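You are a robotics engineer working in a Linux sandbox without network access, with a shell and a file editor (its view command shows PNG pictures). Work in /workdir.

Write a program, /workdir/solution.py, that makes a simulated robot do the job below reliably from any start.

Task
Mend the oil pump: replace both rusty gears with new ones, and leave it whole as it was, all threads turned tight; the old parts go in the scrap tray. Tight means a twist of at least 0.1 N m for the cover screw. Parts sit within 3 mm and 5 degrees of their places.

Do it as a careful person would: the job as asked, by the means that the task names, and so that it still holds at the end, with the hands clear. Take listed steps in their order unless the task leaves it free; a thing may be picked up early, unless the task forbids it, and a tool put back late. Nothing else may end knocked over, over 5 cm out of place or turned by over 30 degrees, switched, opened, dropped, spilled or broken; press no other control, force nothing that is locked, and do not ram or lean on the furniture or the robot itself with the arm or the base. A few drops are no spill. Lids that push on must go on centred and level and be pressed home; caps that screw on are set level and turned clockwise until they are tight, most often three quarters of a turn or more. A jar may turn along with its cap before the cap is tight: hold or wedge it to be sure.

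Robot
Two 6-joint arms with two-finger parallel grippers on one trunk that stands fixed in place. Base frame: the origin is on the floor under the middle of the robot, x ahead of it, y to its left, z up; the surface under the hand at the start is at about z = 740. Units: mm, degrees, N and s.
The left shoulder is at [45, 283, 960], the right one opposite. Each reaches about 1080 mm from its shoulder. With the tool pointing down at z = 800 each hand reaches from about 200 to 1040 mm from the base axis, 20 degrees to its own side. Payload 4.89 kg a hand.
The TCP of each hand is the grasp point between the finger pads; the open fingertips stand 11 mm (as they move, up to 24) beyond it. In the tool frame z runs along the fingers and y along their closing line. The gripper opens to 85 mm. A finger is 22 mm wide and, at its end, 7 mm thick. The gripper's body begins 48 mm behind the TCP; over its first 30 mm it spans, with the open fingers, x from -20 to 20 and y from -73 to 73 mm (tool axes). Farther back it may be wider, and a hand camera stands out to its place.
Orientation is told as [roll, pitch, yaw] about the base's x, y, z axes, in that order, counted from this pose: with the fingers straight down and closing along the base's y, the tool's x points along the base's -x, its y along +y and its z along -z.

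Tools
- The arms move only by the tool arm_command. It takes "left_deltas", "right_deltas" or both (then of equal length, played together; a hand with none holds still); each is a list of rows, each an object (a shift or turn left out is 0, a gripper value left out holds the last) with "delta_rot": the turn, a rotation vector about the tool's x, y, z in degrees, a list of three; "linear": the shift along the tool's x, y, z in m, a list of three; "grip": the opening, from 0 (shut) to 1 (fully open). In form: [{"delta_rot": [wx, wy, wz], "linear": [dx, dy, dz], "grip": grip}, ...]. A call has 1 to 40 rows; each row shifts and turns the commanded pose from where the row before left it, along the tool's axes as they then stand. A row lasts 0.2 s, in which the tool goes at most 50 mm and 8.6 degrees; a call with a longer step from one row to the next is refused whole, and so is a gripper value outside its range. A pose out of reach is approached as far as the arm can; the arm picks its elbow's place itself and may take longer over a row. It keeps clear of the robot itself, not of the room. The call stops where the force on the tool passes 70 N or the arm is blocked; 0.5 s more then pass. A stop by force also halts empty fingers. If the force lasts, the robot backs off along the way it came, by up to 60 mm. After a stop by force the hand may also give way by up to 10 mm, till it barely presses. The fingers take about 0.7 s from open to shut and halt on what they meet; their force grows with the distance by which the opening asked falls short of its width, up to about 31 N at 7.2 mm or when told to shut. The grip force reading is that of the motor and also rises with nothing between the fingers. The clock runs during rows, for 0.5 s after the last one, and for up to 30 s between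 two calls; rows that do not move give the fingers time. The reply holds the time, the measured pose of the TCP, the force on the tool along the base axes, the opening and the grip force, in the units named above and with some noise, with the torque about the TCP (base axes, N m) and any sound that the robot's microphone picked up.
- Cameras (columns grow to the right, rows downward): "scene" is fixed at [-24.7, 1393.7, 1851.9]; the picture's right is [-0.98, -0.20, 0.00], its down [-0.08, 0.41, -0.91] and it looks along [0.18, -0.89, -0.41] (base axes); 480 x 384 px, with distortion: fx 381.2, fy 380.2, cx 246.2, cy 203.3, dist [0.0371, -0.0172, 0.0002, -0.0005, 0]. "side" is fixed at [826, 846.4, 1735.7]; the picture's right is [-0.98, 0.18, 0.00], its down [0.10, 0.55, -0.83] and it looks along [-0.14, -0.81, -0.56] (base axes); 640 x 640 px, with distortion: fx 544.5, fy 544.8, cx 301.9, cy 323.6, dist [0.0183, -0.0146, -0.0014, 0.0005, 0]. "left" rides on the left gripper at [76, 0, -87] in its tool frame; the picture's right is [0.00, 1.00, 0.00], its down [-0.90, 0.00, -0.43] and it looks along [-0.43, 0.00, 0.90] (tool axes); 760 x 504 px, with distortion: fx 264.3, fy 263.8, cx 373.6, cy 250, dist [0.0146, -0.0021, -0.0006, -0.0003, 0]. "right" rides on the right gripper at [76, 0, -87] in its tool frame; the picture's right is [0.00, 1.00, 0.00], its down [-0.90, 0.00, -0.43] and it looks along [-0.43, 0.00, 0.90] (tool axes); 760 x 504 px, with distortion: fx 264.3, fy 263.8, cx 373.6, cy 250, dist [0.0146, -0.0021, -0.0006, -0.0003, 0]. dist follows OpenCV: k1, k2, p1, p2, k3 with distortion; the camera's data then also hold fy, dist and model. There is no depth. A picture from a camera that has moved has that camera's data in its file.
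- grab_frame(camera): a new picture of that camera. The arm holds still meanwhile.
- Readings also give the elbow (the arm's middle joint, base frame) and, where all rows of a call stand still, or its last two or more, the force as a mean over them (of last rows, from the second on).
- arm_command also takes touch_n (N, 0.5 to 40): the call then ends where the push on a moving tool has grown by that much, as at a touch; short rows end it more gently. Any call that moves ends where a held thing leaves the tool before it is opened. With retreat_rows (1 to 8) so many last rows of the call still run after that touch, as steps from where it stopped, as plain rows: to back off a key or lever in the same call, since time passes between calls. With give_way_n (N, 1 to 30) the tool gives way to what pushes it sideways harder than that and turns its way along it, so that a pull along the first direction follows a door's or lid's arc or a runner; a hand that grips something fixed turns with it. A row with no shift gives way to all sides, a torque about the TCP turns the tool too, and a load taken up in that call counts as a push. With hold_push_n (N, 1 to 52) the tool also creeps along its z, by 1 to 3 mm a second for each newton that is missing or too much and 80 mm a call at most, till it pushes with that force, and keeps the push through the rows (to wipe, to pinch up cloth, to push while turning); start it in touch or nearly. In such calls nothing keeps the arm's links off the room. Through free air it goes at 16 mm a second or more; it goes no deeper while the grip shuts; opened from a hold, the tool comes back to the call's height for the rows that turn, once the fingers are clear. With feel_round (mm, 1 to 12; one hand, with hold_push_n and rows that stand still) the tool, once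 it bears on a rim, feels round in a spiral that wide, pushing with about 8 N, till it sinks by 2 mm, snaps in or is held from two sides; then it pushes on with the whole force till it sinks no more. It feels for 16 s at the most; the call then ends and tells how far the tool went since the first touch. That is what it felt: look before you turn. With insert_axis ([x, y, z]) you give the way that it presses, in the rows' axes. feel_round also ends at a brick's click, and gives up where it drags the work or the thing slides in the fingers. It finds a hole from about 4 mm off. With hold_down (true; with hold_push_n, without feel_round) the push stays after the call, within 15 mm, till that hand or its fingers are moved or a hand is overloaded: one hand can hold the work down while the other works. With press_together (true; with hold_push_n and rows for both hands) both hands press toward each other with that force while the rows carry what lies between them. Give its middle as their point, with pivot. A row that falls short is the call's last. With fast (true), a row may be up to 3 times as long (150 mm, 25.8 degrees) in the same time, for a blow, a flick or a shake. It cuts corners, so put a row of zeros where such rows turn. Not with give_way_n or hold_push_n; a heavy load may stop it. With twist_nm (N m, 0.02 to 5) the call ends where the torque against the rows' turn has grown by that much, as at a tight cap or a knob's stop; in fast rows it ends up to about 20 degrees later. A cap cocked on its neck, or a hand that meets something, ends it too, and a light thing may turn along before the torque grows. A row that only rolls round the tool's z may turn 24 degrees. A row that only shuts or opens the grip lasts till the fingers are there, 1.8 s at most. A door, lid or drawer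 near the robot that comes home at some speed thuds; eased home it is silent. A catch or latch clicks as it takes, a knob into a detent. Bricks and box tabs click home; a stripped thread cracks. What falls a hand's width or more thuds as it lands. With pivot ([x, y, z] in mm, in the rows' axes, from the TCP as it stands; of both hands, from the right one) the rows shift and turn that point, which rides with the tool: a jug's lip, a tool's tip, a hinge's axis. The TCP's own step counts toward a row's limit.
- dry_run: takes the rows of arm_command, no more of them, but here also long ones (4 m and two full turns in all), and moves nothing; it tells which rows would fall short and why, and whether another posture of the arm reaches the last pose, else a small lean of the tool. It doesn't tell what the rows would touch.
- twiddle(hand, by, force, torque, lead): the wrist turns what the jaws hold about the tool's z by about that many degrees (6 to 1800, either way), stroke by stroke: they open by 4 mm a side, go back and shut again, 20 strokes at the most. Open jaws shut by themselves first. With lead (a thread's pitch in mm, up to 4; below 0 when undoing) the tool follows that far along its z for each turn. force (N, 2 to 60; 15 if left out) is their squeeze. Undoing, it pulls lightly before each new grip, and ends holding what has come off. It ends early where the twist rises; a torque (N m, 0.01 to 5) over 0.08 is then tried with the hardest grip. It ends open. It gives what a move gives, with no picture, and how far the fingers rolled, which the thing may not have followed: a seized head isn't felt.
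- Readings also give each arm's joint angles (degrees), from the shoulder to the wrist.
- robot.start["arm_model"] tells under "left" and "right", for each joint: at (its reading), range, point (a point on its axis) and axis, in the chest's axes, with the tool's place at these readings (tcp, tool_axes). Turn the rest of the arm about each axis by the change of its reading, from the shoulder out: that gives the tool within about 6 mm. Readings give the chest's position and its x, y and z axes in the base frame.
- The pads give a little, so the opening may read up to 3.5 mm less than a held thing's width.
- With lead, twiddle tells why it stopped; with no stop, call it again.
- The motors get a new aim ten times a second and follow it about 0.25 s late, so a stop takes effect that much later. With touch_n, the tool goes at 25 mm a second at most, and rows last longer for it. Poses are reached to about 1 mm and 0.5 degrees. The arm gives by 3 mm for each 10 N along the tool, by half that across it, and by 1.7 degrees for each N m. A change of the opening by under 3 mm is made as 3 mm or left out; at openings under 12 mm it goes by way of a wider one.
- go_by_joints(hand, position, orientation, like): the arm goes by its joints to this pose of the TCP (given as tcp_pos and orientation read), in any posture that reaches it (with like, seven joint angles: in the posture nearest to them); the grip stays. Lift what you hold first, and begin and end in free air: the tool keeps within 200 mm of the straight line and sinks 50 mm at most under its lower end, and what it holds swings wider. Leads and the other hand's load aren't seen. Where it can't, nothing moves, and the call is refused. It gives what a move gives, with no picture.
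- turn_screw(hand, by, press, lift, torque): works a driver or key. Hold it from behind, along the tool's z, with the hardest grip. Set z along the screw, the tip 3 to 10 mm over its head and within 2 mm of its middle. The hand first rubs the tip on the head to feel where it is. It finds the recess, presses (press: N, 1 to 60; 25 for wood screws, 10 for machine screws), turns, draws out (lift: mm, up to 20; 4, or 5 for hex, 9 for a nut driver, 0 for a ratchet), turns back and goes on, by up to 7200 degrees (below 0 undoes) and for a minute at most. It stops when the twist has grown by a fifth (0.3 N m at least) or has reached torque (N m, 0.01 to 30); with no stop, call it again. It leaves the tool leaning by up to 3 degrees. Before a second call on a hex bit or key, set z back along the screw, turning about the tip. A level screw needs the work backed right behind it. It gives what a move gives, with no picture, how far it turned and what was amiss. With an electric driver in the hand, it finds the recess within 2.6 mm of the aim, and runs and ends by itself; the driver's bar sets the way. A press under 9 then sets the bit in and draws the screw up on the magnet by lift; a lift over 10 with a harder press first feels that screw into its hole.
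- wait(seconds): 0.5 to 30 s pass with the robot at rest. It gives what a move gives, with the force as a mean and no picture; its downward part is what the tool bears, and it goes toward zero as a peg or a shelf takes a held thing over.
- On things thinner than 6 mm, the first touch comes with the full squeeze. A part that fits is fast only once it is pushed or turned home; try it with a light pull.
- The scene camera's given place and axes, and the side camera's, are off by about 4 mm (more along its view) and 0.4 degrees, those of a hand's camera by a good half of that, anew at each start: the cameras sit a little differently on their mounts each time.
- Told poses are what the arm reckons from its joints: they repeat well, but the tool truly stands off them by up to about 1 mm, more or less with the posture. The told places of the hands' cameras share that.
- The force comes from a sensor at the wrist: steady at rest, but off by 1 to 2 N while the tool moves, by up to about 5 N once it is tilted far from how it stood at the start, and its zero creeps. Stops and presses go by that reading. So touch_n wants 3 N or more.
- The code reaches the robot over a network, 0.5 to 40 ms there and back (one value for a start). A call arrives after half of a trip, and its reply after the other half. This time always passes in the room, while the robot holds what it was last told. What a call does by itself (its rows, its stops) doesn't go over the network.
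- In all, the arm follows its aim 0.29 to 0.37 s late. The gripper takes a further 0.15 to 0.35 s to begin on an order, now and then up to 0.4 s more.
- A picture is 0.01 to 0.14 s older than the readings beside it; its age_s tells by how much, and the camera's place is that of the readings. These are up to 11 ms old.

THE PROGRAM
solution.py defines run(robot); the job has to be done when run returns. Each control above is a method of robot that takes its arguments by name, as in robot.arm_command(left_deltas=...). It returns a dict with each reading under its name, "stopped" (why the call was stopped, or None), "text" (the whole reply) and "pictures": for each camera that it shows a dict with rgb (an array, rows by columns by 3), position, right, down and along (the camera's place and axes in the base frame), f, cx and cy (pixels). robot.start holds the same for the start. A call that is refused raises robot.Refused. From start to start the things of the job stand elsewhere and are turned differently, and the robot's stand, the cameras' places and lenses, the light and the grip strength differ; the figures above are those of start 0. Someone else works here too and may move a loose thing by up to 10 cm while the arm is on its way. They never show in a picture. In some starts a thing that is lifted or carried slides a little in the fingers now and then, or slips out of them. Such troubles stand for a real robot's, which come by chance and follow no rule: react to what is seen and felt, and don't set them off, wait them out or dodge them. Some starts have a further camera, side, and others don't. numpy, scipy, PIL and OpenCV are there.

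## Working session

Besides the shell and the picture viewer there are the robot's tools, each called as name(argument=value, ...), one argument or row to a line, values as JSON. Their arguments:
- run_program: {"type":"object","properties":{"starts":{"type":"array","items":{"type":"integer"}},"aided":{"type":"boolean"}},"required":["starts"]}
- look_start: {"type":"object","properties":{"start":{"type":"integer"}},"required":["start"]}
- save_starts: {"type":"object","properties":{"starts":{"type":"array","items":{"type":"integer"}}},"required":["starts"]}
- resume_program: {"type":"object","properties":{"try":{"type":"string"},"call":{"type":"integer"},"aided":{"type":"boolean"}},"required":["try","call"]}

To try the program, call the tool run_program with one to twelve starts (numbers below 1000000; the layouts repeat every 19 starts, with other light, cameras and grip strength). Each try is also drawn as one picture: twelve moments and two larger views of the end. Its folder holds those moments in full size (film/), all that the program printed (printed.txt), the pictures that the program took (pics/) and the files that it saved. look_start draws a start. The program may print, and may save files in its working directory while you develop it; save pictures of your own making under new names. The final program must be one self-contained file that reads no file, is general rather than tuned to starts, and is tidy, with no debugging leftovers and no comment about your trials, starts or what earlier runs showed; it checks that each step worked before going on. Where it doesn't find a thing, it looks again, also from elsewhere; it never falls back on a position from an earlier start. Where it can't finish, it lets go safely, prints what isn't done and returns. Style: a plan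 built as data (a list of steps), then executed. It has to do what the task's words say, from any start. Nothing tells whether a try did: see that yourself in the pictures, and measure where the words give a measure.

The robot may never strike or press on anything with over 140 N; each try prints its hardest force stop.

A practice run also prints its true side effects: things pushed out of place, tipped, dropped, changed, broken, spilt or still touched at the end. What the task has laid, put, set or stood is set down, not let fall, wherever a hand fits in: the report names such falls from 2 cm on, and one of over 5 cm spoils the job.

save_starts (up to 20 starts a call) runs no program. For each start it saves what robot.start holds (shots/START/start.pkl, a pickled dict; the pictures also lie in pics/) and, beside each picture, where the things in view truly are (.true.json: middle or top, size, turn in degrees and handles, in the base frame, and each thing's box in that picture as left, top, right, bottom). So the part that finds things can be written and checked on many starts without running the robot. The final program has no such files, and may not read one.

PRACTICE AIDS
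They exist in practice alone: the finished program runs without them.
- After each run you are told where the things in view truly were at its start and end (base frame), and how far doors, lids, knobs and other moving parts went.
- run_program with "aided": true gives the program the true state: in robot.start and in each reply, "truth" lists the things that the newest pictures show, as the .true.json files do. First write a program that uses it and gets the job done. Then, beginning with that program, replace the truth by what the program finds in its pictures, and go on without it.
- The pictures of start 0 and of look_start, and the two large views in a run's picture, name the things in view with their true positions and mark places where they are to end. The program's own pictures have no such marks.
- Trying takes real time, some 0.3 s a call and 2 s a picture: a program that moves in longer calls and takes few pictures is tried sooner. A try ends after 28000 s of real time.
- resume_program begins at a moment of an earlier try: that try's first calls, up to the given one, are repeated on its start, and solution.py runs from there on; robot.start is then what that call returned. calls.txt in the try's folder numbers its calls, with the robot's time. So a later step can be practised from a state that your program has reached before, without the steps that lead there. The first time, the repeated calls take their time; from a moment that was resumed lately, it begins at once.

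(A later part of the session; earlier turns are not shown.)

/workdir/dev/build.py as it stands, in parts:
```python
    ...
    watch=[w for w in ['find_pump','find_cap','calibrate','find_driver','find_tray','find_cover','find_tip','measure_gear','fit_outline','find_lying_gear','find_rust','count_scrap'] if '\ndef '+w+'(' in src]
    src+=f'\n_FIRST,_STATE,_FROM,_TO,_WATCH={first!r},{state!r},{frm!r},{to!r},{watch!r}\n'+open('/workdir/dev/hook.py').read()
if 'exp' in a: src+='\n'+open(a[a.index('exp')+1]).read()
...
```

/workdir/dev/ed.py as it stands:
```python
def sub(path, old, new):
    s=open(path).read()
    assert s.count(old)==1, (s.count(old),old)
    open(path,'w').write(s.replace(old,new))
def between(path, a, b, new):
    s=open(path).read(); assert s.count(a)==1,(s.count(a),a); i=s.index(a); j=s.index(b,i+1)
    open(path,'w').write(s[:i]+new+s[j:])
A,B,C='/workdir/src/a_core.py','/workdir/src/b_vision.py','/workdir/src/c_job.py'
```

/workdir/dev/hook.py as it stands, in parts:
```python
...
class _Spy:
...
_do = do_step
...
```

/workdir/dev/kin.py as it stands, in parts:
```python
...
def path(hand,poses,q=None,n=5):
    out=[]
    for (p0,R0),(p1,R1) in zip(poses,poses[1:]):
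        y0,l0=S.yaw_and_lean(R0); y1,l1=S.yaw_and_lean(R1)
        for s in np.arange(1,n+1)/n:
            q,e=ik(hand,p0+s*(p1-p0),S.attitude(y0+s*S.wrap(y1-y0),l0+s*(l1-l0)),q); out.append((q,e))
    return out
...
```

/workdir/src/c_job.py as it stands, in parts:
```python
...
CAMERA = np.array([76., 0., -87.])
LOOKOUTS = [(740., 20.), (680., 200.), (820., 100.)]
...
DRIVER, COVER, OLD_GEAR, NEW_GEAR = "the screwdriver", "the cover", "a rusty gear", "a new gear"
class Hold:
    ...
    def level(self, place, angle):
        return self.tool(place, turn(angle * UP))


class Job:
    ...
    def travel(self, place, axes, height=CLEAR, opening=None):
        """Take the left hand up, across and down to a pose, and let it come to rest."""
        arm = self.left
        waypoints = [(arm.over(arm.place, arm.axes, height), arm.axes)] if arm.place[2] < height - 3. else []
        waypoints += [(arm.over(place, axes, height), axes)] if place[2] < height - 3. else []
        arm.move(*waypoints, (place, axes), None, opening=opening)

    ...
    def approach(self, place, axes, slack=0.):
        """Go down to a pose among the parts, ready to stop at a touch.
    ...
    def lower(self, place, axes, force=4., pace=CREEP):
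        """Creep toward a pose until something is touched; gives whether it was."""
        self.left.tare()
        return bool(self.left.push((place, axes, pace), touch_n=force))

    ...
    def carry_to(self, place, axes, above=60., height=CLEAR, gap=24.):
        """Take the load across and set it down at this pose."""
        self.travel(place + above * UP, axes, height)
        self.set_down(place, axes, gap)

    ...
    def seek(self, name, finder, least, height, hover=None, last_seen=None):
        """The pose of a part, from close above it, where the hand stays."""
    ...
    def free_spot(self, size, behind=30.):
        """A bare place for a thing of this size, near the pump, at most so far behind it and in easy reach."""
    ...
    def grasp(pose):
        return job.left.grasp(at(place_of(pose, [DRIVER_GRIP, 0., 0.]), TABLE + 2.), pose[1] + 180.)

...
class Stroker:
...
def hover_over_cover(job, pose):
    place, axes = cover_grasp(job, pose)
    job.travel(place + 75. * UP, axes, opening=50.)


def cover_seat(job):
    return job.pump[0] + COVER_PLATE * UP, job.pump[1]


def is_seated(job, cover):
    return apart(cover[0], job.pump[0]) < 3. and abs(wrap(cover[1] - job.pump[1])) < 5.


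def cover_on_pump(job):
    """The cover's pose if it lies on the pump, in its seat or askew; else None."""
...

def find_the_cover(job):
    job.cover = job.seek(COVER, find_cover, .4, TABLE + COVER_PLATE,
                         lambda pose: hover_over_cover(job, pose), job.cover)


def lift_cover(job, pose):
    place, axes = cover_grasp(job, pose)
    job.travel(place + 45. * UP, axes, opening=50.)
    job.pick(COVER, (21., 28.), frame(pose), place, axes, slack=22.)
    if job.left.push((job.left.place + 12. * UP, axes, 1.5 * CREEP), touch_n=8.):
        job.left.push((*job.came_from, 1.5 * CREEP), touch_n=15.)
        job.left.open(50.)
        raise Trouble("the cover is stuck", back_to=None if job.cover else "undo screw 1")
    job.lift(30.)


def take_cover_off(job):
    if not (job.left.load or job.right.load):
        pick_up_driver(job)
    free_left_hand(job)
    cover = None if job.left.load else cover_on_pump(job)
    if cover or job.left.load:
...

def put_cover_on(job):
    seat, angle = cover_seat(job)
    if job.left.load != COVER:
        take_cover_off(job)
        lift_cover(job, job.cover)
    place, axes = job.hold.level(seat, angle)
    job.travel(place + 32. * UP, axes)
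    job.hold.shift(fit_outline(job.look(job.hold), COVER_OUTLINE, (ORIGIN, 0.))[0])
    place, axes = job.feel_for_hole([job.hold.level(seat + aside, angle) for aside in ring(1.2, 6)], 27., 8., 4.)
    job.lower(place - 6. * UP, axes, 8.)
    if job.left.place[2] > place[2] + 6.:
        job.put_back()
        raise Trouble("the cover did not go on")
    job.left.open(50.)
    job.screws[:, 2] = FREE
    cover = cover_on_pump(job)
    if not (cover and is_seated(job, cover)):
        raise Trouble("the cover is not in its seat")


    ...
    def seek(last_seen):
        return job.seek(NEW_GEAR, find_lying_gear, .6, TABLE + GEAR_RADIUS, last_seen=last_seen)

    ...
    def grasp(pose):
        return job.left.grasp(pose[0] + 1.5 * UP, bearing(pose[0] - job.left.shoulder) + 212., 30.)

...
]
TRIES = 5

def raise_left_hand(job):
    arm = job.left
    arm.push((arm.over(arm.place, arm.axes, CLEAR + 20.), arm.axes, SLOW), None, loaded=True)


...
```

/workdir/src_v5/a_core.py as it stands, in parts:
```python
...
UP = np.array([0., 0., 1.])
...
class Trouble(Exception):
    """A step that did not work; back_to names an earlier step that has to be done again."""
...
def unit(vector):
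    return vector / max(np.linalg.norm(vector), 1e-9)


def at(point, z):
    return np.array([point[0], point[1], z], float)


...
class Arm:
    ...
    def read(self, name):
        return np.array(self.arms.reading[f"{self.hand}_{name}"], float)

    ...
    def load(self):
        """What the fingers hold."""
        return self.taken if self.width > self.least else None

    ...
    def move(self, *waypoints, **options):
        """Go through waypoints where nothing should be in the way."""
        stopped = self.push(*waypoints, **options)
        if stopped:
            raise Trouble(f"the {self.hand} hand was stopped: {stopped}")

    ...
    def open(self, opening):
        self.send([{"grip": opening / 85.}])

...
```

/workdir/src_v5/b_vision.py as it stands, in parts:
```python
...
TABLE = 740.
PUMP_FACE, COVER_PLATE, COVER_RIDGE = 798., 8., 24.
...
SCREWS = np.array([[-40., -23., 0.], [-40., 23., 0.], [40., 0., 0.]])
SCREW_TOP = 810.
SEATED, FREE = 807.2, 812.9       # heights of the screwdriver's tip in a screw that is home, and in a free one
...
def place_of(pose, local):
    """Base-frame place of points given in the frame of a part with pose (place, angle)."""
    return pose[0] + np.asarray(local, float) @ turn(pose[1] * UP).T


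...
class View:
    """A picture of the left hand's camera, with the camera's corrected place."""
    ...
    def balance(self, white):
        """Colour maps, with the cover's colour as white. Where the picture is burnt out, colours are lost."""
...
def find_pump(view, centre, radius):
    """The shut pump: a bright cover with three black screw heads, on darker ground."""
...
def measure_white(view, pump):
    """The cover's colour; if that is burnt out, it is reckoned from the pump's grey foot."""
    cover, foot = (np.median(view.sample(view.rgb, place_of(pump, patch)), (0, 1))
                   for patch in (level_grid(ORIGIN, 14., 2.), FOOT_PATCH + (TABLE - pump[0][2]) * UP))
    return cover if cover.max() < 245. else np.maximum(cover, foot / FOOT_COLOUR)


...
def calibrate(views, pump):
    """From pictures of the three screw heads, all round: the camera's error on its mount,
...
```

```bash
cd /workdir && head -14 runs/046_start614/printed.txt | cut -c1-290
```

```text
start [727.1 -36.1 831.3] [  -0.2    0.3 -135.2] F [ 0.8 -0.7  0.9] T [-0.03  0.    0.01] w 24.8 
      [('new gea', [717.0, -46.0, 784.0], -153.0, 0), ('new gea', [739.0, -24.0, 784.0], 10.0, 0), ('pump co', [725.0, -38.0, 810.0], -135.0, 0), ('cover s', [738.0, 7.0, 806.0], -57.0, 0), ('cover s', [770.0, -26.0, 806.0], 30.0, 0), ('cover s', [697.0, -66.0, 806.0], 132.0, 0)]
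2 [727.1 -36.3 832.7] [  -0.2    0.2 -135.3] F [ 0.2 -0.3 -0.9] T [-0.02  0.02  0.  ] w 24.8 
      [('new gea', [717.0, -46.0, 784.0], -153.0, 0), ('new gea', [739.0, -24.0, 784.0], 10.0, 0), ('pump co', [725.0, -38.0, 812.0], -135.0, 0), ('cover s', [738.0, 7.0, 806.0], -57.0, 0), ('cover s', [770.0, -26.0, 806.0], 30.0, 0), ('cover s', [697.0, -66.0, 806.0], 132.0, 0)]
4 [727.6 -35.4 835.4] [  -0.1    0.1 -134.8] F [-0.4 -1.7 -1.1] T [-0.08  0.01 -0.04] w 24.8 
      [('new gea', [717.0, -46.0, 784.0], -152.0, 0), ('new gea', [739.0, -24.0, 784.0], 10.0, 1), ('pump co', [725.0, -37.0, 814.0], -135.0, 0), ('cover s', [738.0, 7.0, 806.0], -57.0, 0), ('cover s', [770.0, -26.0, 806.0], 30.0, 0), ('cover s', [697.0, -66.0, 806.0], 132.0, 0)]
6 [727.5 -36.4 837. ] [  -0.1    0.1 -135.3] F [ 0.3  0.7 -1.4] T [-0.07  0.03 -0.01] w 24.8 
      [('new gea', [717.0, -46.0, 784.0], -152.0, 0), ('new gea', [739.0, -24.0, 784.0], 10.0, 0), ('pump co', [725.0, -38.0, 816.0], -135.0, 0), ('cover s', [738.0, 7.0, 806.0], -57.0, 0), ('cover s', [770.0, -26.0, 806.0], 30.0, 0), ('cover s', [697.0, -66.0, 806.0], 132.0, 0)]
8 [727.  -36.2 837.2] [  -0.5    0.5 -135.3] F [ 0.1  0.3 -7.6] T [-0.08  0.04 -0.01] w 24.8 
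      [('new gea', [717.0, -46.0, 784.0], -152.0, 1), ('new gea', [739.0, -24.0, 784.0], 10.0, 0), ('pump co', [725.0, -38.0, 816.0], -135.0, 0), ('cover s', [738.0, 7.0, 806.0], -57.0, 0), ('cover s', [770.0, -26.0, 806.0], 30.0, 0), ('cover s', [697.0, -66.0, 806.0], 132.0, 0)]
10 [727.  -35.8 843.4] [   0.     0.3 -135.3] F [ 0.1 -0.6 -1.3] T [-0.05  0.02 -0.01] w 24.8 
      [('new gea', [717.0, -46.0, 784.0], -152.0, 1), ('new gea', [739.0, -24.0, 784.0], 10.0, 0), ('pump co', [725.0, -37.0, 822.0], -135.0, 3), ('cover s', [738.0, 7.0, 814.0], -57.0, 3), ('cover s', [770.0, -26.0, 814.0], 30.0, 3), ('cover s', [697.0, -65.0, 810.0], 131.0, 3)]
12 [727.  -35.8 843.2] [   0.     0.3 -135.3] F [ 0.3 -0.7 -1.5] T [-0.05  0.04 -0.01] w 24.8 
      [('new gea', [717.0, -46.0, 784.0], -152.0, 1), ('new gea', [739.0, -24.0, 784.0], 10.0, 0), ('pump co', [725.0, -37.0, 822.0], -135.0, 3), ('cover s', [738.0, 7.0, 814.0], -57.0, 3), ('cover s', [770.0, -25.0, 814.0], 30.0, 3), ('cover s', [697.0, -65.0, 810.0], 131.0, 3)]
```

```bash
cd /workdir && cp -r src src_v6 && cat > /tmp/e.py <<'EOF'
import sys; sys.path.insert(0,'/workdir/dev')
from ed import *
sub(C,'''def find_the_cover(job):
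''','''def cover_is_home(job):
    """Whether the cover is seen in its seat and a touch finds its ridge no higher than it should be."""
    cover = cover_on_pump(job)
    if not (cover and is_seated(job, cover)):
        return False
    place, axes = job.left.grasp(at(job.pump[0], PUMP_FACE + COVER_RIDGE), job.pump[1])
    job.left.open(0.)
    job.approach(place + 20. * UP, axes)
    job.lower(place - 8. * UP, axes)
    gap = job.left.place[2] - place[2]
    job.left.move((place + 40. * UP, axes), None)
    return gap < 2.


def find_the_cover(job):
''')
sub(C,'''def put_cover_on(job):
    seat, angle''','''def lay_cover_on_pump(job):
    seat, angle''')
sub(C,'''    job.left.open(50.)
    job.screws[:, 2] = FREE
    cover = cover_on_pump(job)
    if not (cover and is_seated(job, cover)):
        raise Trouble("the cover is not in its seat")
''','''    job.left.open(50.)


def put_cover_on(job):
    if job.left.load or not cover_is_home(job):
        lay_cover_on_pump(job)
        if not cover_is_home(job):
            raise Trouble("the cover is not in its seat")
    job.screws[:, 2] = FREE
''')
sub(C,"TRIES = 5","TRIES = 6")
EOF
python3 /tmp/e.py
cat > dev/calib_of.py <<'EOF'
"""calib_of.py RUN : pump, mount, white from a run's first pictures"""
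import sys,glob,json,numpy as np
from PIL import Image
exec('\n'.join(open(f).read() for f in sorted(glob.glob('/workdir/src/[a-z]_*.py'))))
fs=[f for f in sorted(glob.glob(f'/workdir/runs/{sys.argv[1]}/pics/*_left.png')) if '/000_' not in f][:5]
CT=np.column_stack([[0,1,0],unit(np.array([-.9,0,-.43])),unit(np.array([-.43,0,.9]))])
vs=[]
for f in fs:
    p=json.load(open(f[:-4]+'.json')); p={k:(np.array(v) if isinstance(v,list) else v) for k,v in p.items()}; p['rgb']=np.array(Image.open(f).convert('RGB'))
    ax=np.column_stack([p[k] for k in('right','down','along')])@CT.T
    vs.append(View(p,p['position']-ax@CAMERA,ax,85.,np.zeros(6),np.full(3,170.)))
s,pump=find_pump(vs[0],at(LOOKOUTS[0],SCREW_TOP-3),250.)
w=measure_white(vs[0],pump)
for v in vs: v.balance(w)
m,pump,sc=calibrate(vs,pump)
print(f"job.pump, job.mount, job.white = (np.array({pump[0].tolist()}), {float(pump[1])}), np.array({m.tolist()}), np.array({w.tolist()})  # {sc:.2f}")
EOF
python3 dev/calib_of.py 045_start614
```

```text
job.pump, job.mount, job.white = (np.array([726.0546404238088, -37.87155218771814, 798.0]), -134.92167564131498), np.array([0.8228794490669115, 0.1170155372416102, -3.2502528936291295, 0.14292779261129274, -0.04143459809954618, 0.02779198590442579]), np.array([179.67135620117188, 185.2228546142578, 190.18716430664062])  # 0.11
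```

```bash
cd /workdir && cat > dev/x_home.py <<'EOF'

def run(robot):
    global _spy
    _spy = robot = _Spy(robot)
    job = Job(robot); L, R = job.left, job.right
    R.taken, R.least = DRIVER, 3.
    job.pump, job.mount, job.white = (np.array([726.0546404238088, -37.87155218771814, 798.0]), -134.92167564131498), np.array([0.8228794490669115, 0.1170155372416102, -3.2502528936291295, 0.14292779261129274, -0.04143459809954618, 0.02779198590442579]), np.array([179.67135620117188, 185.2228546142578, 190.18716430664062])
    job.screws = place_of((at(job.pump[0], SEATED), job.pump[1]), SCREWS)
    job.cover = (np.array([670., 20., 748.]), job.pump[1])
    def show(tag):
        r = job.arms.reading
        print(tag, _spy.n, [(t['name'][6:11], np.round(t['centre']).tolist(), t['yaw'], t['tilt']) for t in r.get('truth', []) if 'cover' in t['name']])
    low = job.lower
    def lower(place, axes, *a):
        r = low(place, axes, *a)
        if _sys._getframe(1).f_code.co_name == 'cover_is_home': print('   gap', L.place[2] - place[2] - 8., r, L.force, L.width)
        return r
    job.lower = lower
    L.open(50.); raise_left_hand(job)
    print(_do(job, 'on', put_cover_on)); show('home')
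    for off in ([0., 2.2, 0.], [-2.5, 0., 0.]):
        for k in range(5):
            if not _do(job, 'off', take_cover_off): break
            raise_left_hand(job)
        lift_cover(job, job.cover)
        seat, angle = cover_seat(job)
        place, axes = job.hold.level(place_of((seat, angle), off), angle)
        job.travel(place + 32. * UP, axes); job.lower(place, axes, 3.); L.open(50.); raise_left_hand(job); show('askew')
        print('home?', cover_is_home(job)); show('after check')
        for k in range(4):
            if not _do(job, 'on', put_cover_on): break
            raise_left_hand(job)
        show('end')
EOF
python3 dev/build.py exp dev/x_home.py | grep -v -e "in top" -e unused
```

```text
(no output)
```

resume_program(
  try="045_start614",
  call=269,
  aided=true,
)

```text
start 614: the program crashed; ended at 1031 s after 191 calls; force stops 0; side effects: pump driver is still touched; picture: runs/047_start614/film.png
truly, at the start (base frame, mm): new gear middle [1036.0, 99.0, 768.0], turned -174.0 degrees; new gear middle [712.0, 86.0, 768.0], turned -16.0 degrees; pump cover middle [725.0, -38.0, 810.0], turned -135.0 degrees; cover screw middle [738.0, 7.0, 800.0], turned -135.0 degrees; cover screw middle [770.0, -26.0, 800.0], turned -135.0 degrees; cover screw middle [697.0, -66.0, 800.0], turned -135.0 degrees; scrap tray top [552.0, -132.0, 744.0], turned -127.0 degrees; scrap tray middle [552.0, -132.0, 755.0], turned -127.0 degrees; leaflet middle [908.0, -142.0, 873.0], turned -136.0 degrees; stubby screwdriver middle [802.0, 181.0, 756.0], turned -133.0 degrees
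truly, at the end (base frame, mm): pump cover middle [726.0, -38.0, 810.0], turned -134.0 degrees; cover screw middle [738.0, 7.0, 806.0], turned -72.0 degrees; cover screw middle [770.0, -26.0, 806.0], turned 33.0 degrees; cover screw middle [696.0, -67.0, 807.0], turned 127.0 degrees; rusty gear middle [533.0, -109.0, 761.0], turned -39.0 degrees; rusty gear middle [584.0, -147.0, 761.0], turned -42.0 degrees; scrap tray top [552.0, -132.0, 744.0], turned -127.0 degrees; stubby screwdriver middle [636.0, -326.0, 986.0], turned 153.0 degrees; scrap tray middle [552.0, -132.0, 755.0], turned -127.0 degrees; screw block middle [832.0, 125.0, 747.0], turned -138.0 degrees; gear block middle [869.0, 44.0, 755.0], turned -148.0 degrees; leaflet middle [908.0, -142.0, 873.0], turned -136.0 degrees; precombustion cup middle [940.0, 333.0, 749.0], turned -75.0 degrees
   gap 0.2999999999999545 True [0.6 0.1 0.6] 0.0
None
home 8 [('over', [725.0, -38.0, 810.0], -135.0, 0), ('screw', [738.0, 7.0, 806.0], -57.0, 0), ('screw', [770.0, -26.0, 806.0], 30.0, 0), ('screw', [697.0, -66.0, 806.0], 132.0, 0)]
off: the cover is stuck
off: the cover is stuck
off: the cover is stuck
askew 90 [('over', [726.0, -38.0, 810.0], -135.0, 0), ('screw', [738.0, 7.0, 806.0], -70.0, 0), ('screw', [770.0, -26.0, 806.0], 36.0, 0), ('screw', [697.0, -66.0, 806.0], 126.0, 0)]
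   gap 0.20000000000004547 True [-0.8  0.1  0.5] 0.0
home? True
after check 96 [('over', [726.0, -38.0, 810.0], -135.0, 0), ('screw', [738.0, 7.0, 806.0], -70.0, 0), ('screw', [770.0, -26.0, 806.0], 36.0, 0), ('screw', [697.0, -66.0, 806.0], 126.0, 0)]
   gap 0.2999999999999545 True [-0.3  0.1  0.4] 0.0
end 102 [('over', [726.0, -38.0, 810.0], -135.0, 0), ('screw', [738.0, 7.0, 806.0], -70.0, 0), ('screw', [770.0, -26.0, 806.0], 36.0, 0), ('screw', [697.0, -66.0, 806.0], 126.0, 0)]
off: the cover is stuck
off: the cover is stuck
off: the cover is stuck
off: the cover is stuck
off: the cover slipped out of the left hand
Traceback (most recent call last):
  File "solution.py", line 1594, in run
    lift_cover(job, job.cover)
    ~~~~~~~~~~^^^^^^^^^^^^^^^^
  File "solution.py", line 1218, in lift_cover
    job.pick(COVER, (21., 28.), frame(pose), place, axes, slack=22.)
    ~~~~~~~~^^^^^^^^^^^^^^^^^^^^^^^^^^^^^^^^^^^^^^^^^^^^^^^^^^^^^^^^
  File "solution.py", line 761, in pick
    self.left.take(name, *widths)
    ~~~~~~~~~~~~~~^^^^^^^^^^^^^^^
  File "solution.py", line 265, in take
    raise Trouble(f"the {self.hand} hand did not get hold of {name}")
<run_path>.Trouble: the left hand did not get hold of the cover
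```

```bash
cd /workdir && cat > /tmp/e.py <<'EOF'
import sys; sys.path.insert(0,'/workdir/dev')
from ed import *
between(C,"def find_the_cover(job):","def lift_cover","")
between(C,"    cover = None if job.left.load else cover_on_pump(job)\n","\n\ndef lay_cover_on_pump",'''    cover, spot = None if job.left.load else cover_on_pump(job), job.cover
    if cover or job.left.load:
        spot = job.free_spot((112., 88.)) + COVER_PLATE * UP, job.pump[1]
        if cover:
            lift_cover(job, cover)
        job.carry_to(*job.hold.level(*spot))
    job.cover = job.seek(COVER, find_cover, .4, TABLE + COVER_PLATE, lambda pose: hover_over_cover(job, pose), spot)
''')
EOF
python3 /tmp/e.py; sed -n '/^# -* the cover/,/^# -* the gears/p' src/c_job.py; grep -n find_the_cover src/*.py
```

```text
# ----------------------------------------------------------------- the cover

def cover_grasp(job, pose):
    return job.left.grasp(place_of(pose, [-2., 0., 1.5]), pose[1])


def hover_over_cover(job, pose):
    place, axes = cover_grasp(job, pose)
    job.travel(place + 75. * UP, axes, opening=50.)


def cover_seat(job):
    return job.pump[0] + COVER_PLATE * UP, job.pump[1]


def is_seated(job, cover):
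    return apart(cover[0], job.pump[0]) < 3. and abs(wrap(cover[1] - job.pump[1])) < 5.


def cover_on_pump(job):
    """The cover's pose if it lies on the pump, in its seat or askew; else None."""
    seat = cover_seat(job)
    hover_over_cover(job, seat)
    score, cover = find_pump(job.look(), at(seat[0], SCREW_TOP), 40.)
    if score < .3 or any(seated_gear(job.view, face) for face in place_of(job.pump, BORES)):
        return None
    return seat if is_seated(job, cover) else (at(cover[0], seat[0][2]), cover[1])


def cover_is_home(job):
    """Whether the cover is seen in its seat and a touch finds its ridge no higher than it should be."""
    cover = cover_on_pump(job)
    if not (cover and is_seated(job, cover)):
        return False
    place, axes = job.left.grasp(at(job.pump[0], PUMP_FACE + COVER_RIDGE), job.pump[1])
    job.left.open(0.)
    job.approach(place + 20. * UP, axes)
    job.lower(place - 8. * UP, axes)
    gap = job.left.place[2] - place[2]
    job.left.move((place + 40. * UP, axes), None)
    return gap < 2.


def lift_cover(job, pose):
    place, axes = cover_grasp(job, pose)
    job.travel(place + 45. * UP, axes, opening=50.)
    job.pick(COVER, (21., 28.), frame(pose), place, axes, slack=22.)
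    if job.left.push((job.left.place + 12. * UP, axes, 1.5 * CREEP), touch_n=8.):
        job.left.push((*job.came_from, 1.5 * CREEP), touch_n=15.)
        job.left.open(50.)
        raise Trouble("the cover is stuck", back_to=None if job.cover else "undo screw 1")
    job.lift(30.)


def take_cover_off(job):
    if not (job.left.load or job.right.load):
        pick_up_driver(job)
    free_left_hand(job)
    cover, spot = None if job.left.load else cover_on_pump(job), job.cover
    if cover or job.left.load:
        spot = job.free_spot((112., 88.)) + COVER_PLATE * UP, job.pump[1]
        if cover:
            lift_cover(job, cover)
        job.carry_to(*job.hold.level(*spot))
    job.cover = job.seek(COVER, find_cover, .4, TABLE + COVER_PLATE, lambda pose: hover_over_cover(job, pose), spot)


def lay_cover_on_pump(job):
    seat, angle = cover_seat(job)
    if job.left.load != COVER:
        take_cover_off(job)
        lift_cover(job, job.cover)
    place, axes = job.hold.level(seat, angle)
    job.travel(place + 32. * UP, axes)
    job.hold.shift(fit_outline(job.look(job.hold), COVER_OUTLINE, (ORIGIN, 0.))[0])
    place, axes = job.feel_for_hole([job.hold.level(seat + aside, angle) for aside in ring(1.2, 6)], 27., 8., 4.)
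    job.lower(place - 6. * UP, axes, 8.)
    if job.left.place[2] > place[2] + 6.:
        job.put_back()
        raise Trouble("the cover did not go on")
    job.left.open(50.)


def put_cover_on(job):
    if job.left.load or not cover_is_home(job):
        lay_cover_on_pump(job)
        if not cover_is_home(job):
            raise Trouble("the cover is not in its seat")
    job.screws[:, 2] = FREE


# ----------------------------------------------------------------- the gears
```

```bash
cd /workdir && python3 dev/build.py | grep -v -e "in top" -e unused
```

```text
(no output)
```

run_program(
  starts=[614,613,521,505,608,364,369,201],
  aided=true,
)

```text
start 614: the program ran to its end; ended at 562 s after 206 calls; force stops 0; side effects: none; picture: runs/048_start614/film.png
truly, at the start (base frame, mm): new gear middle [1036.0, 99.0, 768.0], turned -174.0 degrees; new gear middle [712.0, 86.0, 768.0], turned -16.0 degrees; pump cover middle [725.0, -38.0, 810.0], turned -135.0 degrees; cover screw middle [738.0, 7.0, 800.0], turned -135.0 degrees; cover screw middle [770.0, -26.0, 800.0], turned -135.0 degrees; cover screw middle [697.0, -66.0, 800.0], turned -135.0 degrees; scrap tray top [552.0, -132.0, 744.0], turned -127.0 degrees; scrap tray middle [552.0, -132.0, 755.0], turned -127.0 degrees; leaflet middle [908.0, -142.0, 873.0], turned -136.0 degrees; stubby screwdriver middle [802.0, 181.0, 756.0], turned -133.0 degrees
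truly, at the end (base frame, mm): new gear middle [1036.0, 99.0, 768.0], turned -174.0 degrees; new gear middle [712.0, 86.0, 768.0], turned -16.0 degrees; pump cover middle [641.0, 33.0, 752.0], turned -135.0 degrees; cover screw middle [653.0, 78.0, 750.0], turned 123.0 degrees; cover screw middle [685.0, 46.0, 750.0], turned 30.0 degrees; cover screw middle [613.0, 5.0, 750.0], turned 114.0 degrees; rusty gear middle [739.0, -26.0, 803.0], turned -133.0 degrees; rusty gear middle [718.0, -46.0, 784.0], turned -117.0 degrees; scrap tray top [552.0, -132.0, 744.0], turned -127.0 degrees; stubby screwdriver middle [805.0, 181.0, 756.0], turned -135.0 degrees; screw block middle [832.0, 125.0, 747.0], turned -138.0 degrees; gear block middle [869.0, 44.0, 755.0], turned -148.0 degrees; precombustion cup middle [940.0, 333.0, 749.0], turned -75.0 degrees; scrap tray middle [552.0, -132.0, 755.0], turned -127.0 degrees; precombustion cup middle [995.0, 373.0, 749.0], turned -155.0 degrees; leaflet middle [908.0, -142.0, 873.0], turned -136.0 degrees
scrap rusty gear 1: a rusty gear slipped out of the left hand
   at call 160 t 486
scrap rusty gear 1: the left hand fell short
   at call 175 t 508
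scrap rusty gear 1: the left hand fell short
   at call 177 t 510
scrap rusty gear 1: the left hand fell short
   at call 179 t 512
scrap rusty gear 1: the left hand fell short
   at call 181 t 514
scrap rusty gear 1: the left hand fell short
   at call 183 t 516
Not done: scrap rusty gear 1, scrap rusty gear 2, fit new gear 1, fit new gear 2, put the cover on, start screw 1, start screw 2, start screw 3, tighten screw 1, tighten screw 2, tighten screw 3, put the screwdriver back, draw the hands back
calls 206 real 980 s

start 613: the program ran to its end; ended at 1230 s after 469 calls; force stops 0; side effects: none; picture: runs/048_start613/film.png
truly, at the start (base frame, mm): new gear middle [619.0, 39.0, 768.0], turned 138.0 degrees; new gear middle [710.0, 71.0, 768.0], turned 21.0 degrees; pump cover middle [725.0, -38.0, 810.0], turned -135.0 degrees; cover screw middle [738.0, 7.0, 800.0], turned -135.0 degrees; cover screw middle [770.0, -26.0, 800.0], turned -135.0 degrees; cover screw middle [697.0, -66.0, 800.0], turned -135.0 degrees; scrap tray top [524.0, -117.0, 744.0], turned -136.0 degrees; leaflet middle [845.0, -193.0, 873.0], turned -137.0 degrees; stubby screwdriver middle [790.0, 175.0, 756.0], turned -129.0 degrees; scrap tray middle [524.0, -117.0, 755.0], turned -136.0 degrees; screw block middle [844.0, 131.0, 747.0], turned -138.0 degrees; gear block middle [890.0, 77.0, 755.0], turned -137.0 degrees
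truly, at the end (base frame, mm): new gear middle [739.0, -25.0, 784.0], turned 45.0 degrees; pump cover middle [725.0, -38.0, 810.0], turned -135.0 degrees; cover screw middle [738.0, 7.0, 800.0], turned -17.0 degrees; cover screw middle [770.0, -26.0, 800.0], turned -95.0 degrees; cover screw middle [697.0, -66.0, 800.0], turned 158.0 degrees; rusty gear middle [511.0, -91.0, 761.0], turned -49.0 degrees; rusty gear middle [552.0, -133.0, 761.0], turned -47.0 degrees; scrap tray top [524.0, -117.0, 744.0], turned -136.0 degrees; stubby screwdriver middle [792.0, 173.0, 756.0], turned -131.0 degrees; screw block middle [844.0, 131.0, 747.0], turned -138.0 degrees; gear block middle [890.0, 77.0, 755.0], turned -137.0 degrees; precombustion cup middle [940.0, 333.0, 749.0], turned -75.0 degrees; leaflet middle [845.0, -193.0, 873.0], turned -137.0 degrees; scrap tray middle [524.0, -117.0, 755.0], turned -136.0 degrees; precombustion cup middle [995.0, 373.0, 749.0], turned -155.0 degrees; precombustion cup middle [1030.0, 425.0, 749.0], turned -100.0 degrees
take the cover off: the cover is stuck
   at call 138 t 435
The pump is mended.
calls 469 real 2071 s

start 521: the program ran to its end; ended at 1154 s after 453 calls; force stops 0; side effects: none; picture: runs/048_start521/film.png
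truly, at the start (base frame, mm): new gear middle [729.0, 151.0, 768.0], turned 74.0 degrees; new gear middle [676.0, 122.0, 768.0], turned -141.0 degrees; pump cover middle [796.0, 33.0, 810.0], turned -135.0 degrees; cover screw middle [808.0, 77.0, 800.0], turned -135.0 degrees; cover screw middle [841.0, 45.0, 800.0], turned -135.0 degrees; cover screw middle [768.0, 4.0, 800.0], turned -135.0 degrees; scrap tray top [617.0, -78.0, 744.0], turned -149.0 degrees; stubby screwdriver middle [819.0, 247.0, 756.0], turned -113.0 degrees; scrap tray middle [617.0, -78.0, 755.0], turned -149.0 degrees; screw block middle [887.0, 187.0, 747.0], turned -135.0 degrees; precombustion cup middle [1011.0, 404.0, 749.0], turned -75.0 degrees; gear block middle [978.0, 152.0, 755.0], turned -136.0 degrees
truly, at the end (base frame, mm): new gear middle [788.0, 24.0, 784.0], turned -150.0 degrees; new gear middle [810.0, 46.0, 784.0], turned -99.0 degrees; pump cover middle [796.0, 32.0, 810.0], turned -135.0 degrees; cover screw middle [808.0, 77.0, 800.0], turned 94.0 degrees; cover screw middle [841.0, 45.0, 800.0], turned 79.0 degrees; cover screw middle [768.0, 4.0, 800.0], turned 91.0 degrees; rusty gear middle [609.0, -49.0, 761.0], turned -67.0 degrees; rusty gear middle [643.0, -102.0, 761.0], turned -61.0 degrees; scrap tray top [617.0, -78.0, 744.0], turned -149.0 degrees; stubby screwdriver middle [823.0, 248.0, 756.0], turned -115.0 degrees; screw block middle [887.0, 187.0, 747.0], turned -135.0 degrees; gear block middle [978.0, 152.0, 755.0], turned -136.0 degrees; scrap tray middle [617.0, -78.0, 755.0], turned -149.0 degrees; leaflet middle [975.0, -93.0, 873.0], turned -137.0 degrees; precombustion cup middle [1065.0, 443.0, 749.0], turned -155.0 degrees;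 precombustion cup middle [1101.0, 495.0, 749.0], turned -100.0 degrees
fit new gear 1: a new gear slipped out of the left hand
   at call 189 t 538
The pump is mended.
calls 453 real 1971 s

start 505: the program ran to its end; ended at 1031 s after 393 calls; force stops 0; side effects: none; picture: runs/048_start505/film.png
truly, at the start (base frame, mm): new gear middle [719.0, 66.0, 768.0], turned -166.0 degrees; new gear middle [1043.0, 87.0, 768.0], turned -140.0 degrees; pump cover middle [761.0, -74.0, 810.0], turned -135.0 degrees; cover screw middle [773.0, -29.0, 800.0], turned -135.0 degrees; cover screw middle [805.0, -62.0, 800.0], turned -135.0 degrees; cover screw middle [733.0, -102.0, 800.0], turned -135.0 degrees; scrap tray top [574.0, -191.0, 744.0], turned -161.0 degrees; scrap tray middle [574.0, -191.0, 755.0], turned -161.0 degrees; leaflet middle [911.0, -205.0, 873.0], turned -132.0 degrees; stubby screwdriver middle [863.0, 177.0, 756.0], turned -115.0 degrees; screw block middle [864.0, 68.0, 747.0], turned -139.0 degrees
truly, at the end (base frame, mm): new gear middle [775.0, -60.0, 784.0], turned -135.0 degrees; new gear middle [753.0, -82.0, 784.0], turned -116.0 degrees; pump cover middle [761.0, -74.0, 810.0], turned -135.0 degrees; cover screw middle [773.0, -29.0, 800.0], turned 2.0 degrees; cover screw middle [805.0, -62.0, 800.0], turned 82.0 degrees; cover screw middle [733.0, -102.0, 800.0], turned 89.0 degrees; rusty gear middle [571.0, -165.0, 761.0], turned -76.0 degrees; rusty gear middle [590.0, -223.0, 761.0], turned -81.0 degrees; scrap tray top [574.0, -191.0, 744.0], turned -161.0 degrees; stubby screwdriver middle [866.0, 175.0, 756.0], turned -116.0 degrees; screw block middle [864.0, 68.0, 747.0], turned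 -139.0 degrees; precombustion cup middle [975.0, 298.0, 749.0], turned -75.0 degrees; gear block middle [911.0, 20.0, 755.0], turned -135.0 degrees; scrap tray middle [574.0, -191.0, 755.0], turned -161.0 degrees; precombustion cup middle [1030.0, 337.0, 749.0], turned -155.0 degrees; leaflet middle [911.0, -205.0, 873.0], turned -132.0 degrees
scrap rusty gear 2: a rusty gear slipped out of the left hand
   at call 171 t 504
The pump is mended.
calls 393 real 1774 s

start 608: the program ran to its end; ended at 1092 s after 415 calls; force stops 0; side effects: none; picture: runs/048_start608/film.png
truly, at the start (base frame, mm): new gear middle [673.0, 69.0, 768.0], turned 162.0 degrees; new gear middle [1073.0, 182.0, 768.0], turned 25.0 degrees; pump cover middle [796.0, 33.0, 810.0], turned -135.0 degrees; cover screw middle [808.0, 77.0, 800.0], turned -135.0 degrees; cover screw middle [841.0, 45.0, 800.0], turned -135.0 degrees; scrap tray top [618.0, -89.0, 744.0], turned -163.0 degrees; scrap tray middle [618.0, -89.0, 755.0], turned -163.0 degrees; screw block middle [739.0, 163.0, 747.0], turned -142.0 degrees; stubby screwdriver middle [869.0, 265.0, 756.0], turned -140.0 degrees
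truly, at the end (base frame, mm): new gear middle [810.0, 46.0, 784.0], turned -171.0 degrees; new gear middle [788.0, 24.0, 784.0], turned 28.0 degrees; pump cover middle [796.0, 32.0, 810.0], turned -135.0 degrees; cover screw middle [808.0, 77.0, 800.0], turned -89.0 degrees; cover screw middle [841.0, 45.0, 800.0], turned 98.0 degrees; cover screw middle [768.0, 4.0, 800.0], turned 91.0 degrees; rusty gear middle [612.0, -52.0, 761.0], turned 109.0 degrees; rusty gear middle [629.0, -120.0, 761.0], turned -73.0 degrees; scrap tray top [618.0, -89.0, 744.0], turned -163.0 degrees; stubby screwdriver middle [872.0, 265.0, 756.0], turned -143.0 degrees; gear block middle [950.0, 130.0, 755.0], turned -144.0 degrees; precombustion cup middle [1011.0, 404.0, 749.0], turned -75.0 degrees; scrap tray middle [618.0, -89.0, 755.0], turned -163.0 degrees; screw block middle [739.0, 163.0, 747.0], turned -142.0 degrees; precombustion cup middle [1065.0, 443.0, 749.0], turned -155.0 degrees; leaflet middle [943.0, -101.0, 873.0], turned -137.0 degrees
The pump is mended.
calls 415 real 1843 s

start 364: the program ran to its end; ended at 1010 s after 386 calls; force stops 0; side effects: none; picture: runs/048_start364/film.png
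truly, at the start (base frame, mm): new gear middle [698.0, 86.0, 768.0], turned 46.0 degrees; new gear middle [889.0, 210.0, 768.0], turned 177.0 degrees; pump cover middle [725.0, -38.0, 810.0], turned -135.0 degrees; cover screw middle [738.0, 7.0, 800.0], turned -135.0 degrees; cover screw middle [770.0, -26.0, 800.0], turned -135.0 degrees; cover screw middle [697.0, -66.0, 800.0], turned -135.0 degrees; scrap tray top [538.0, -112.0, 744.0], turned -155.0 degrees; leaflet middle [848.0, -194.0, 873.0], turned -135.0 degrees; stubby screwdriver middle [730.0, 178.0, 756.0], turned -136.0 degrees; scrap tray middle [538.0, -112.0, 755.0], turned -155.0 degrees; screw block middle [844.0, 155.0, 747.0], turned -132.0 degrees; rod heater timer middle [800.0, -764.0, 1050.0], turned to 0.0 degrees (shut 0.0, open 90.0)
truly, at the end (base frame, mm): new gear middle [739.0, -25.0, 784.0], turned 79.0 degrees; new gear middle [717.0, -46.0, 784.0], turned -147.0 degrees; pump cover middle [726.0, -38.0, 810.0], turned -135.0 degrees; cover screw middle [738.0, 7.0, 800.0], turned 108.0 degrees; cover screw middle [770.0, -26.0, 800.0], turned 74.0 degrees; cover screw middle [697.0, -66.0, 800.0], turned 40.0 degrees; rusty gear middle [529.0, -81.0, 762.0], turned -154.0 degrees; rusty gear middle [558.0, -139.0, 761.0], turned -32.0 degrees; scrap tray top [538.0, -112.0, 744.0], turned -155.0 degrees; stubby screwdriver middle [731.0, 176.0, 756.0], turned -138.0 degrees; screw block middle [844.0, 155.0, 747.0], turned -132.0 degrees; gear block middle [883.0, 81.0, 755.0], turned -134.0 degrees; leaflet middle [848.0, -194.0, 873.0], turned -135.0 degrees; scrap tray middle [538.0, -112.0, 755.0], turned -155.0 degrees; precombustion cup middle [940.0, 333.0,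 749.0], turned -75.0 degrees; precombustion cup middle [995.0, 373.0, 749.0], turned -155.0 degrees
truly, parts that move: rod heater timer turns from 0 (shut) to 90 (open) degrees: 0 at the start, 0 to 0 on the way, 0 at the end
The pump is mended.
calls 386 real 1726 s

start 369: the program ran to its end; ended at 1125 s after 448 calls; force stops 0; side effects: none; picture: runs/048_start369/film.png
truly, at the start (base frame, mm): new gear middle [729.0, 151.0, 768.0], turned 74.0 degrees; new gear middle [676.0, 122.0, 768.0], turned -141.0 degrees; pump cover middle [796.0, 33.0, 810.0], turned -135.0 degrees; cover screw middle [808.0, 77.0, 800.0], turned -135.0 degrees; cover screw middle [841.0, 45.0, 800.0], turned -135.0 degrees; cover screw middle [768.0, 4.0, 800.0], turned -135.0 degrees; scrap tray top [617.0, -78.0, 744.0], turned -149.0 degrees; scrap tray middle [617.0, -78.0, 755.0], turned -149.0 degrees; leaflet middle [975.0, -93.0, 873.0], turned -137.0 degrees; stubby screwdriver middle [819.0, 248.0, 756.0], turned -113.0 degrees
truly, at the end (base frame, mm): new gear middle [788.0, 24.0, 784.0], turned -81.0 degrees; new gear middle [810.0, 46.0, 784.0], turned -99.0 degrees; pump cover middle [797.0, 33.0, 810.0], turned -134.0 degrees; cover screw middle [808.0, 77.0, 800.0], turned 94.0 degrees; cover screw middle [841.0, 45.0, 800.0], turned 110.0 degrees; cover screw middle [768.0, 4.0, 800.0], turned 90.0 degrees; rusty gear middle [604.0, -44.0, 761.0], turned 126.0 degrees; rusty gear middle [644.0, -102.0, 761.0], turned -57.0 degrees; scrap tray top [617.0, -78.0, 744.0], turned -149.0 degrees; stubby screwdriver middle [822.0, 246.0, 756.0], turned -115.0 degrees; screw block middle [887.0, 187.0, 747.0], turned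 -135.0 degrees; gear block middle [978.0, 152.0, 755.0], turned -136.0 degrees; scrap tray middle [617.0, -78.0, 755.0], turned -149.0 degrees; precombustion cup middle [1011.0, 404.0, 749.0], turned -75.0 degrees; leaflet middle [975.0, -93.0, 873.0], turned -137.0 degrees
fit new gear 1: the left hand did not get hold of a new gear
   at call 190 t 534
The pump is mended.
calls 448 real 1943 s

start 201: the program ran to its end; ended at 1094 s after 415 calls; force stops 0; side effects: none; picture: runs/048_start201/film.png
truly, at the start (base frame, mm): new gear middle [719.0, 66.0, 768.0], turned -166.0 degrees; new gear middle [1043.0, 87.0, 768.0], turned -140.0 degrees; pump cover middle [761.0, -74.0, 810.0], turned -135.0 degrees; cover screw middle [733.0, -102.0, 800.0], turned -135.0 degrees; scrap tray top [574.0, -191.0, 744.0], turned -161.0 degrees; scrap tray middle [574.0, -191.0, 755.0], turned -161.0 degrees; leaflet middle [911.0, -205.0, 873.0], turned -132.0 degrees
truly, at the end (base frame, mm): new gear middle [775.0, -60.0, 784.0], turned -136.0 degrees; new gear middle [753.0, -82.0, 784.0], turned -118.0 degrees; pump cover middle [761.0, -73.0, 810.0], turned -134.0 degrees; cover screw middle [773.0, -29.0, 800.0], turned 73.0 degrees; cover screw middle [805.0, -62.0, 800.0], turned 90.0 degrees; cover screw middle [733.0, -102.0, 800.0], turned 98.0 degrees; rusty gear middle [570.0, -165.0, 761.0], turned -76.0 degrees; rusty gear middle [589.0, -219.0, 761.0], turned -70.0 degrees; scrap tray top [574.0, -191.0, 744.0], turned -161.0 degrees; stubby screwdriver middle [867.0, 176.0, 756.0], turned -116.0 degrees; screw block middle [864.0, 68.0, 747.0], turned -139.0 degrees; precombustion cup middle [975.0, 298.0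, 749.0], turned -75.0 degrees; gear block middle [911.0, 20.0, 755.0], turned -135.0 degrees; scrap tray middle [574.0, -191.0, 755.0], turned -161.0 degrees; precombustion cup middle [1030.0, 337.0, 749.0], turned -155.0 degrees; leaflet middle [911.0, -205.0, 873.0], turned -132.0 degrees
put the cover on: the cover did not go on
   at call 251 t 666
The pump is mended.
calls 415 real 1967 s
```

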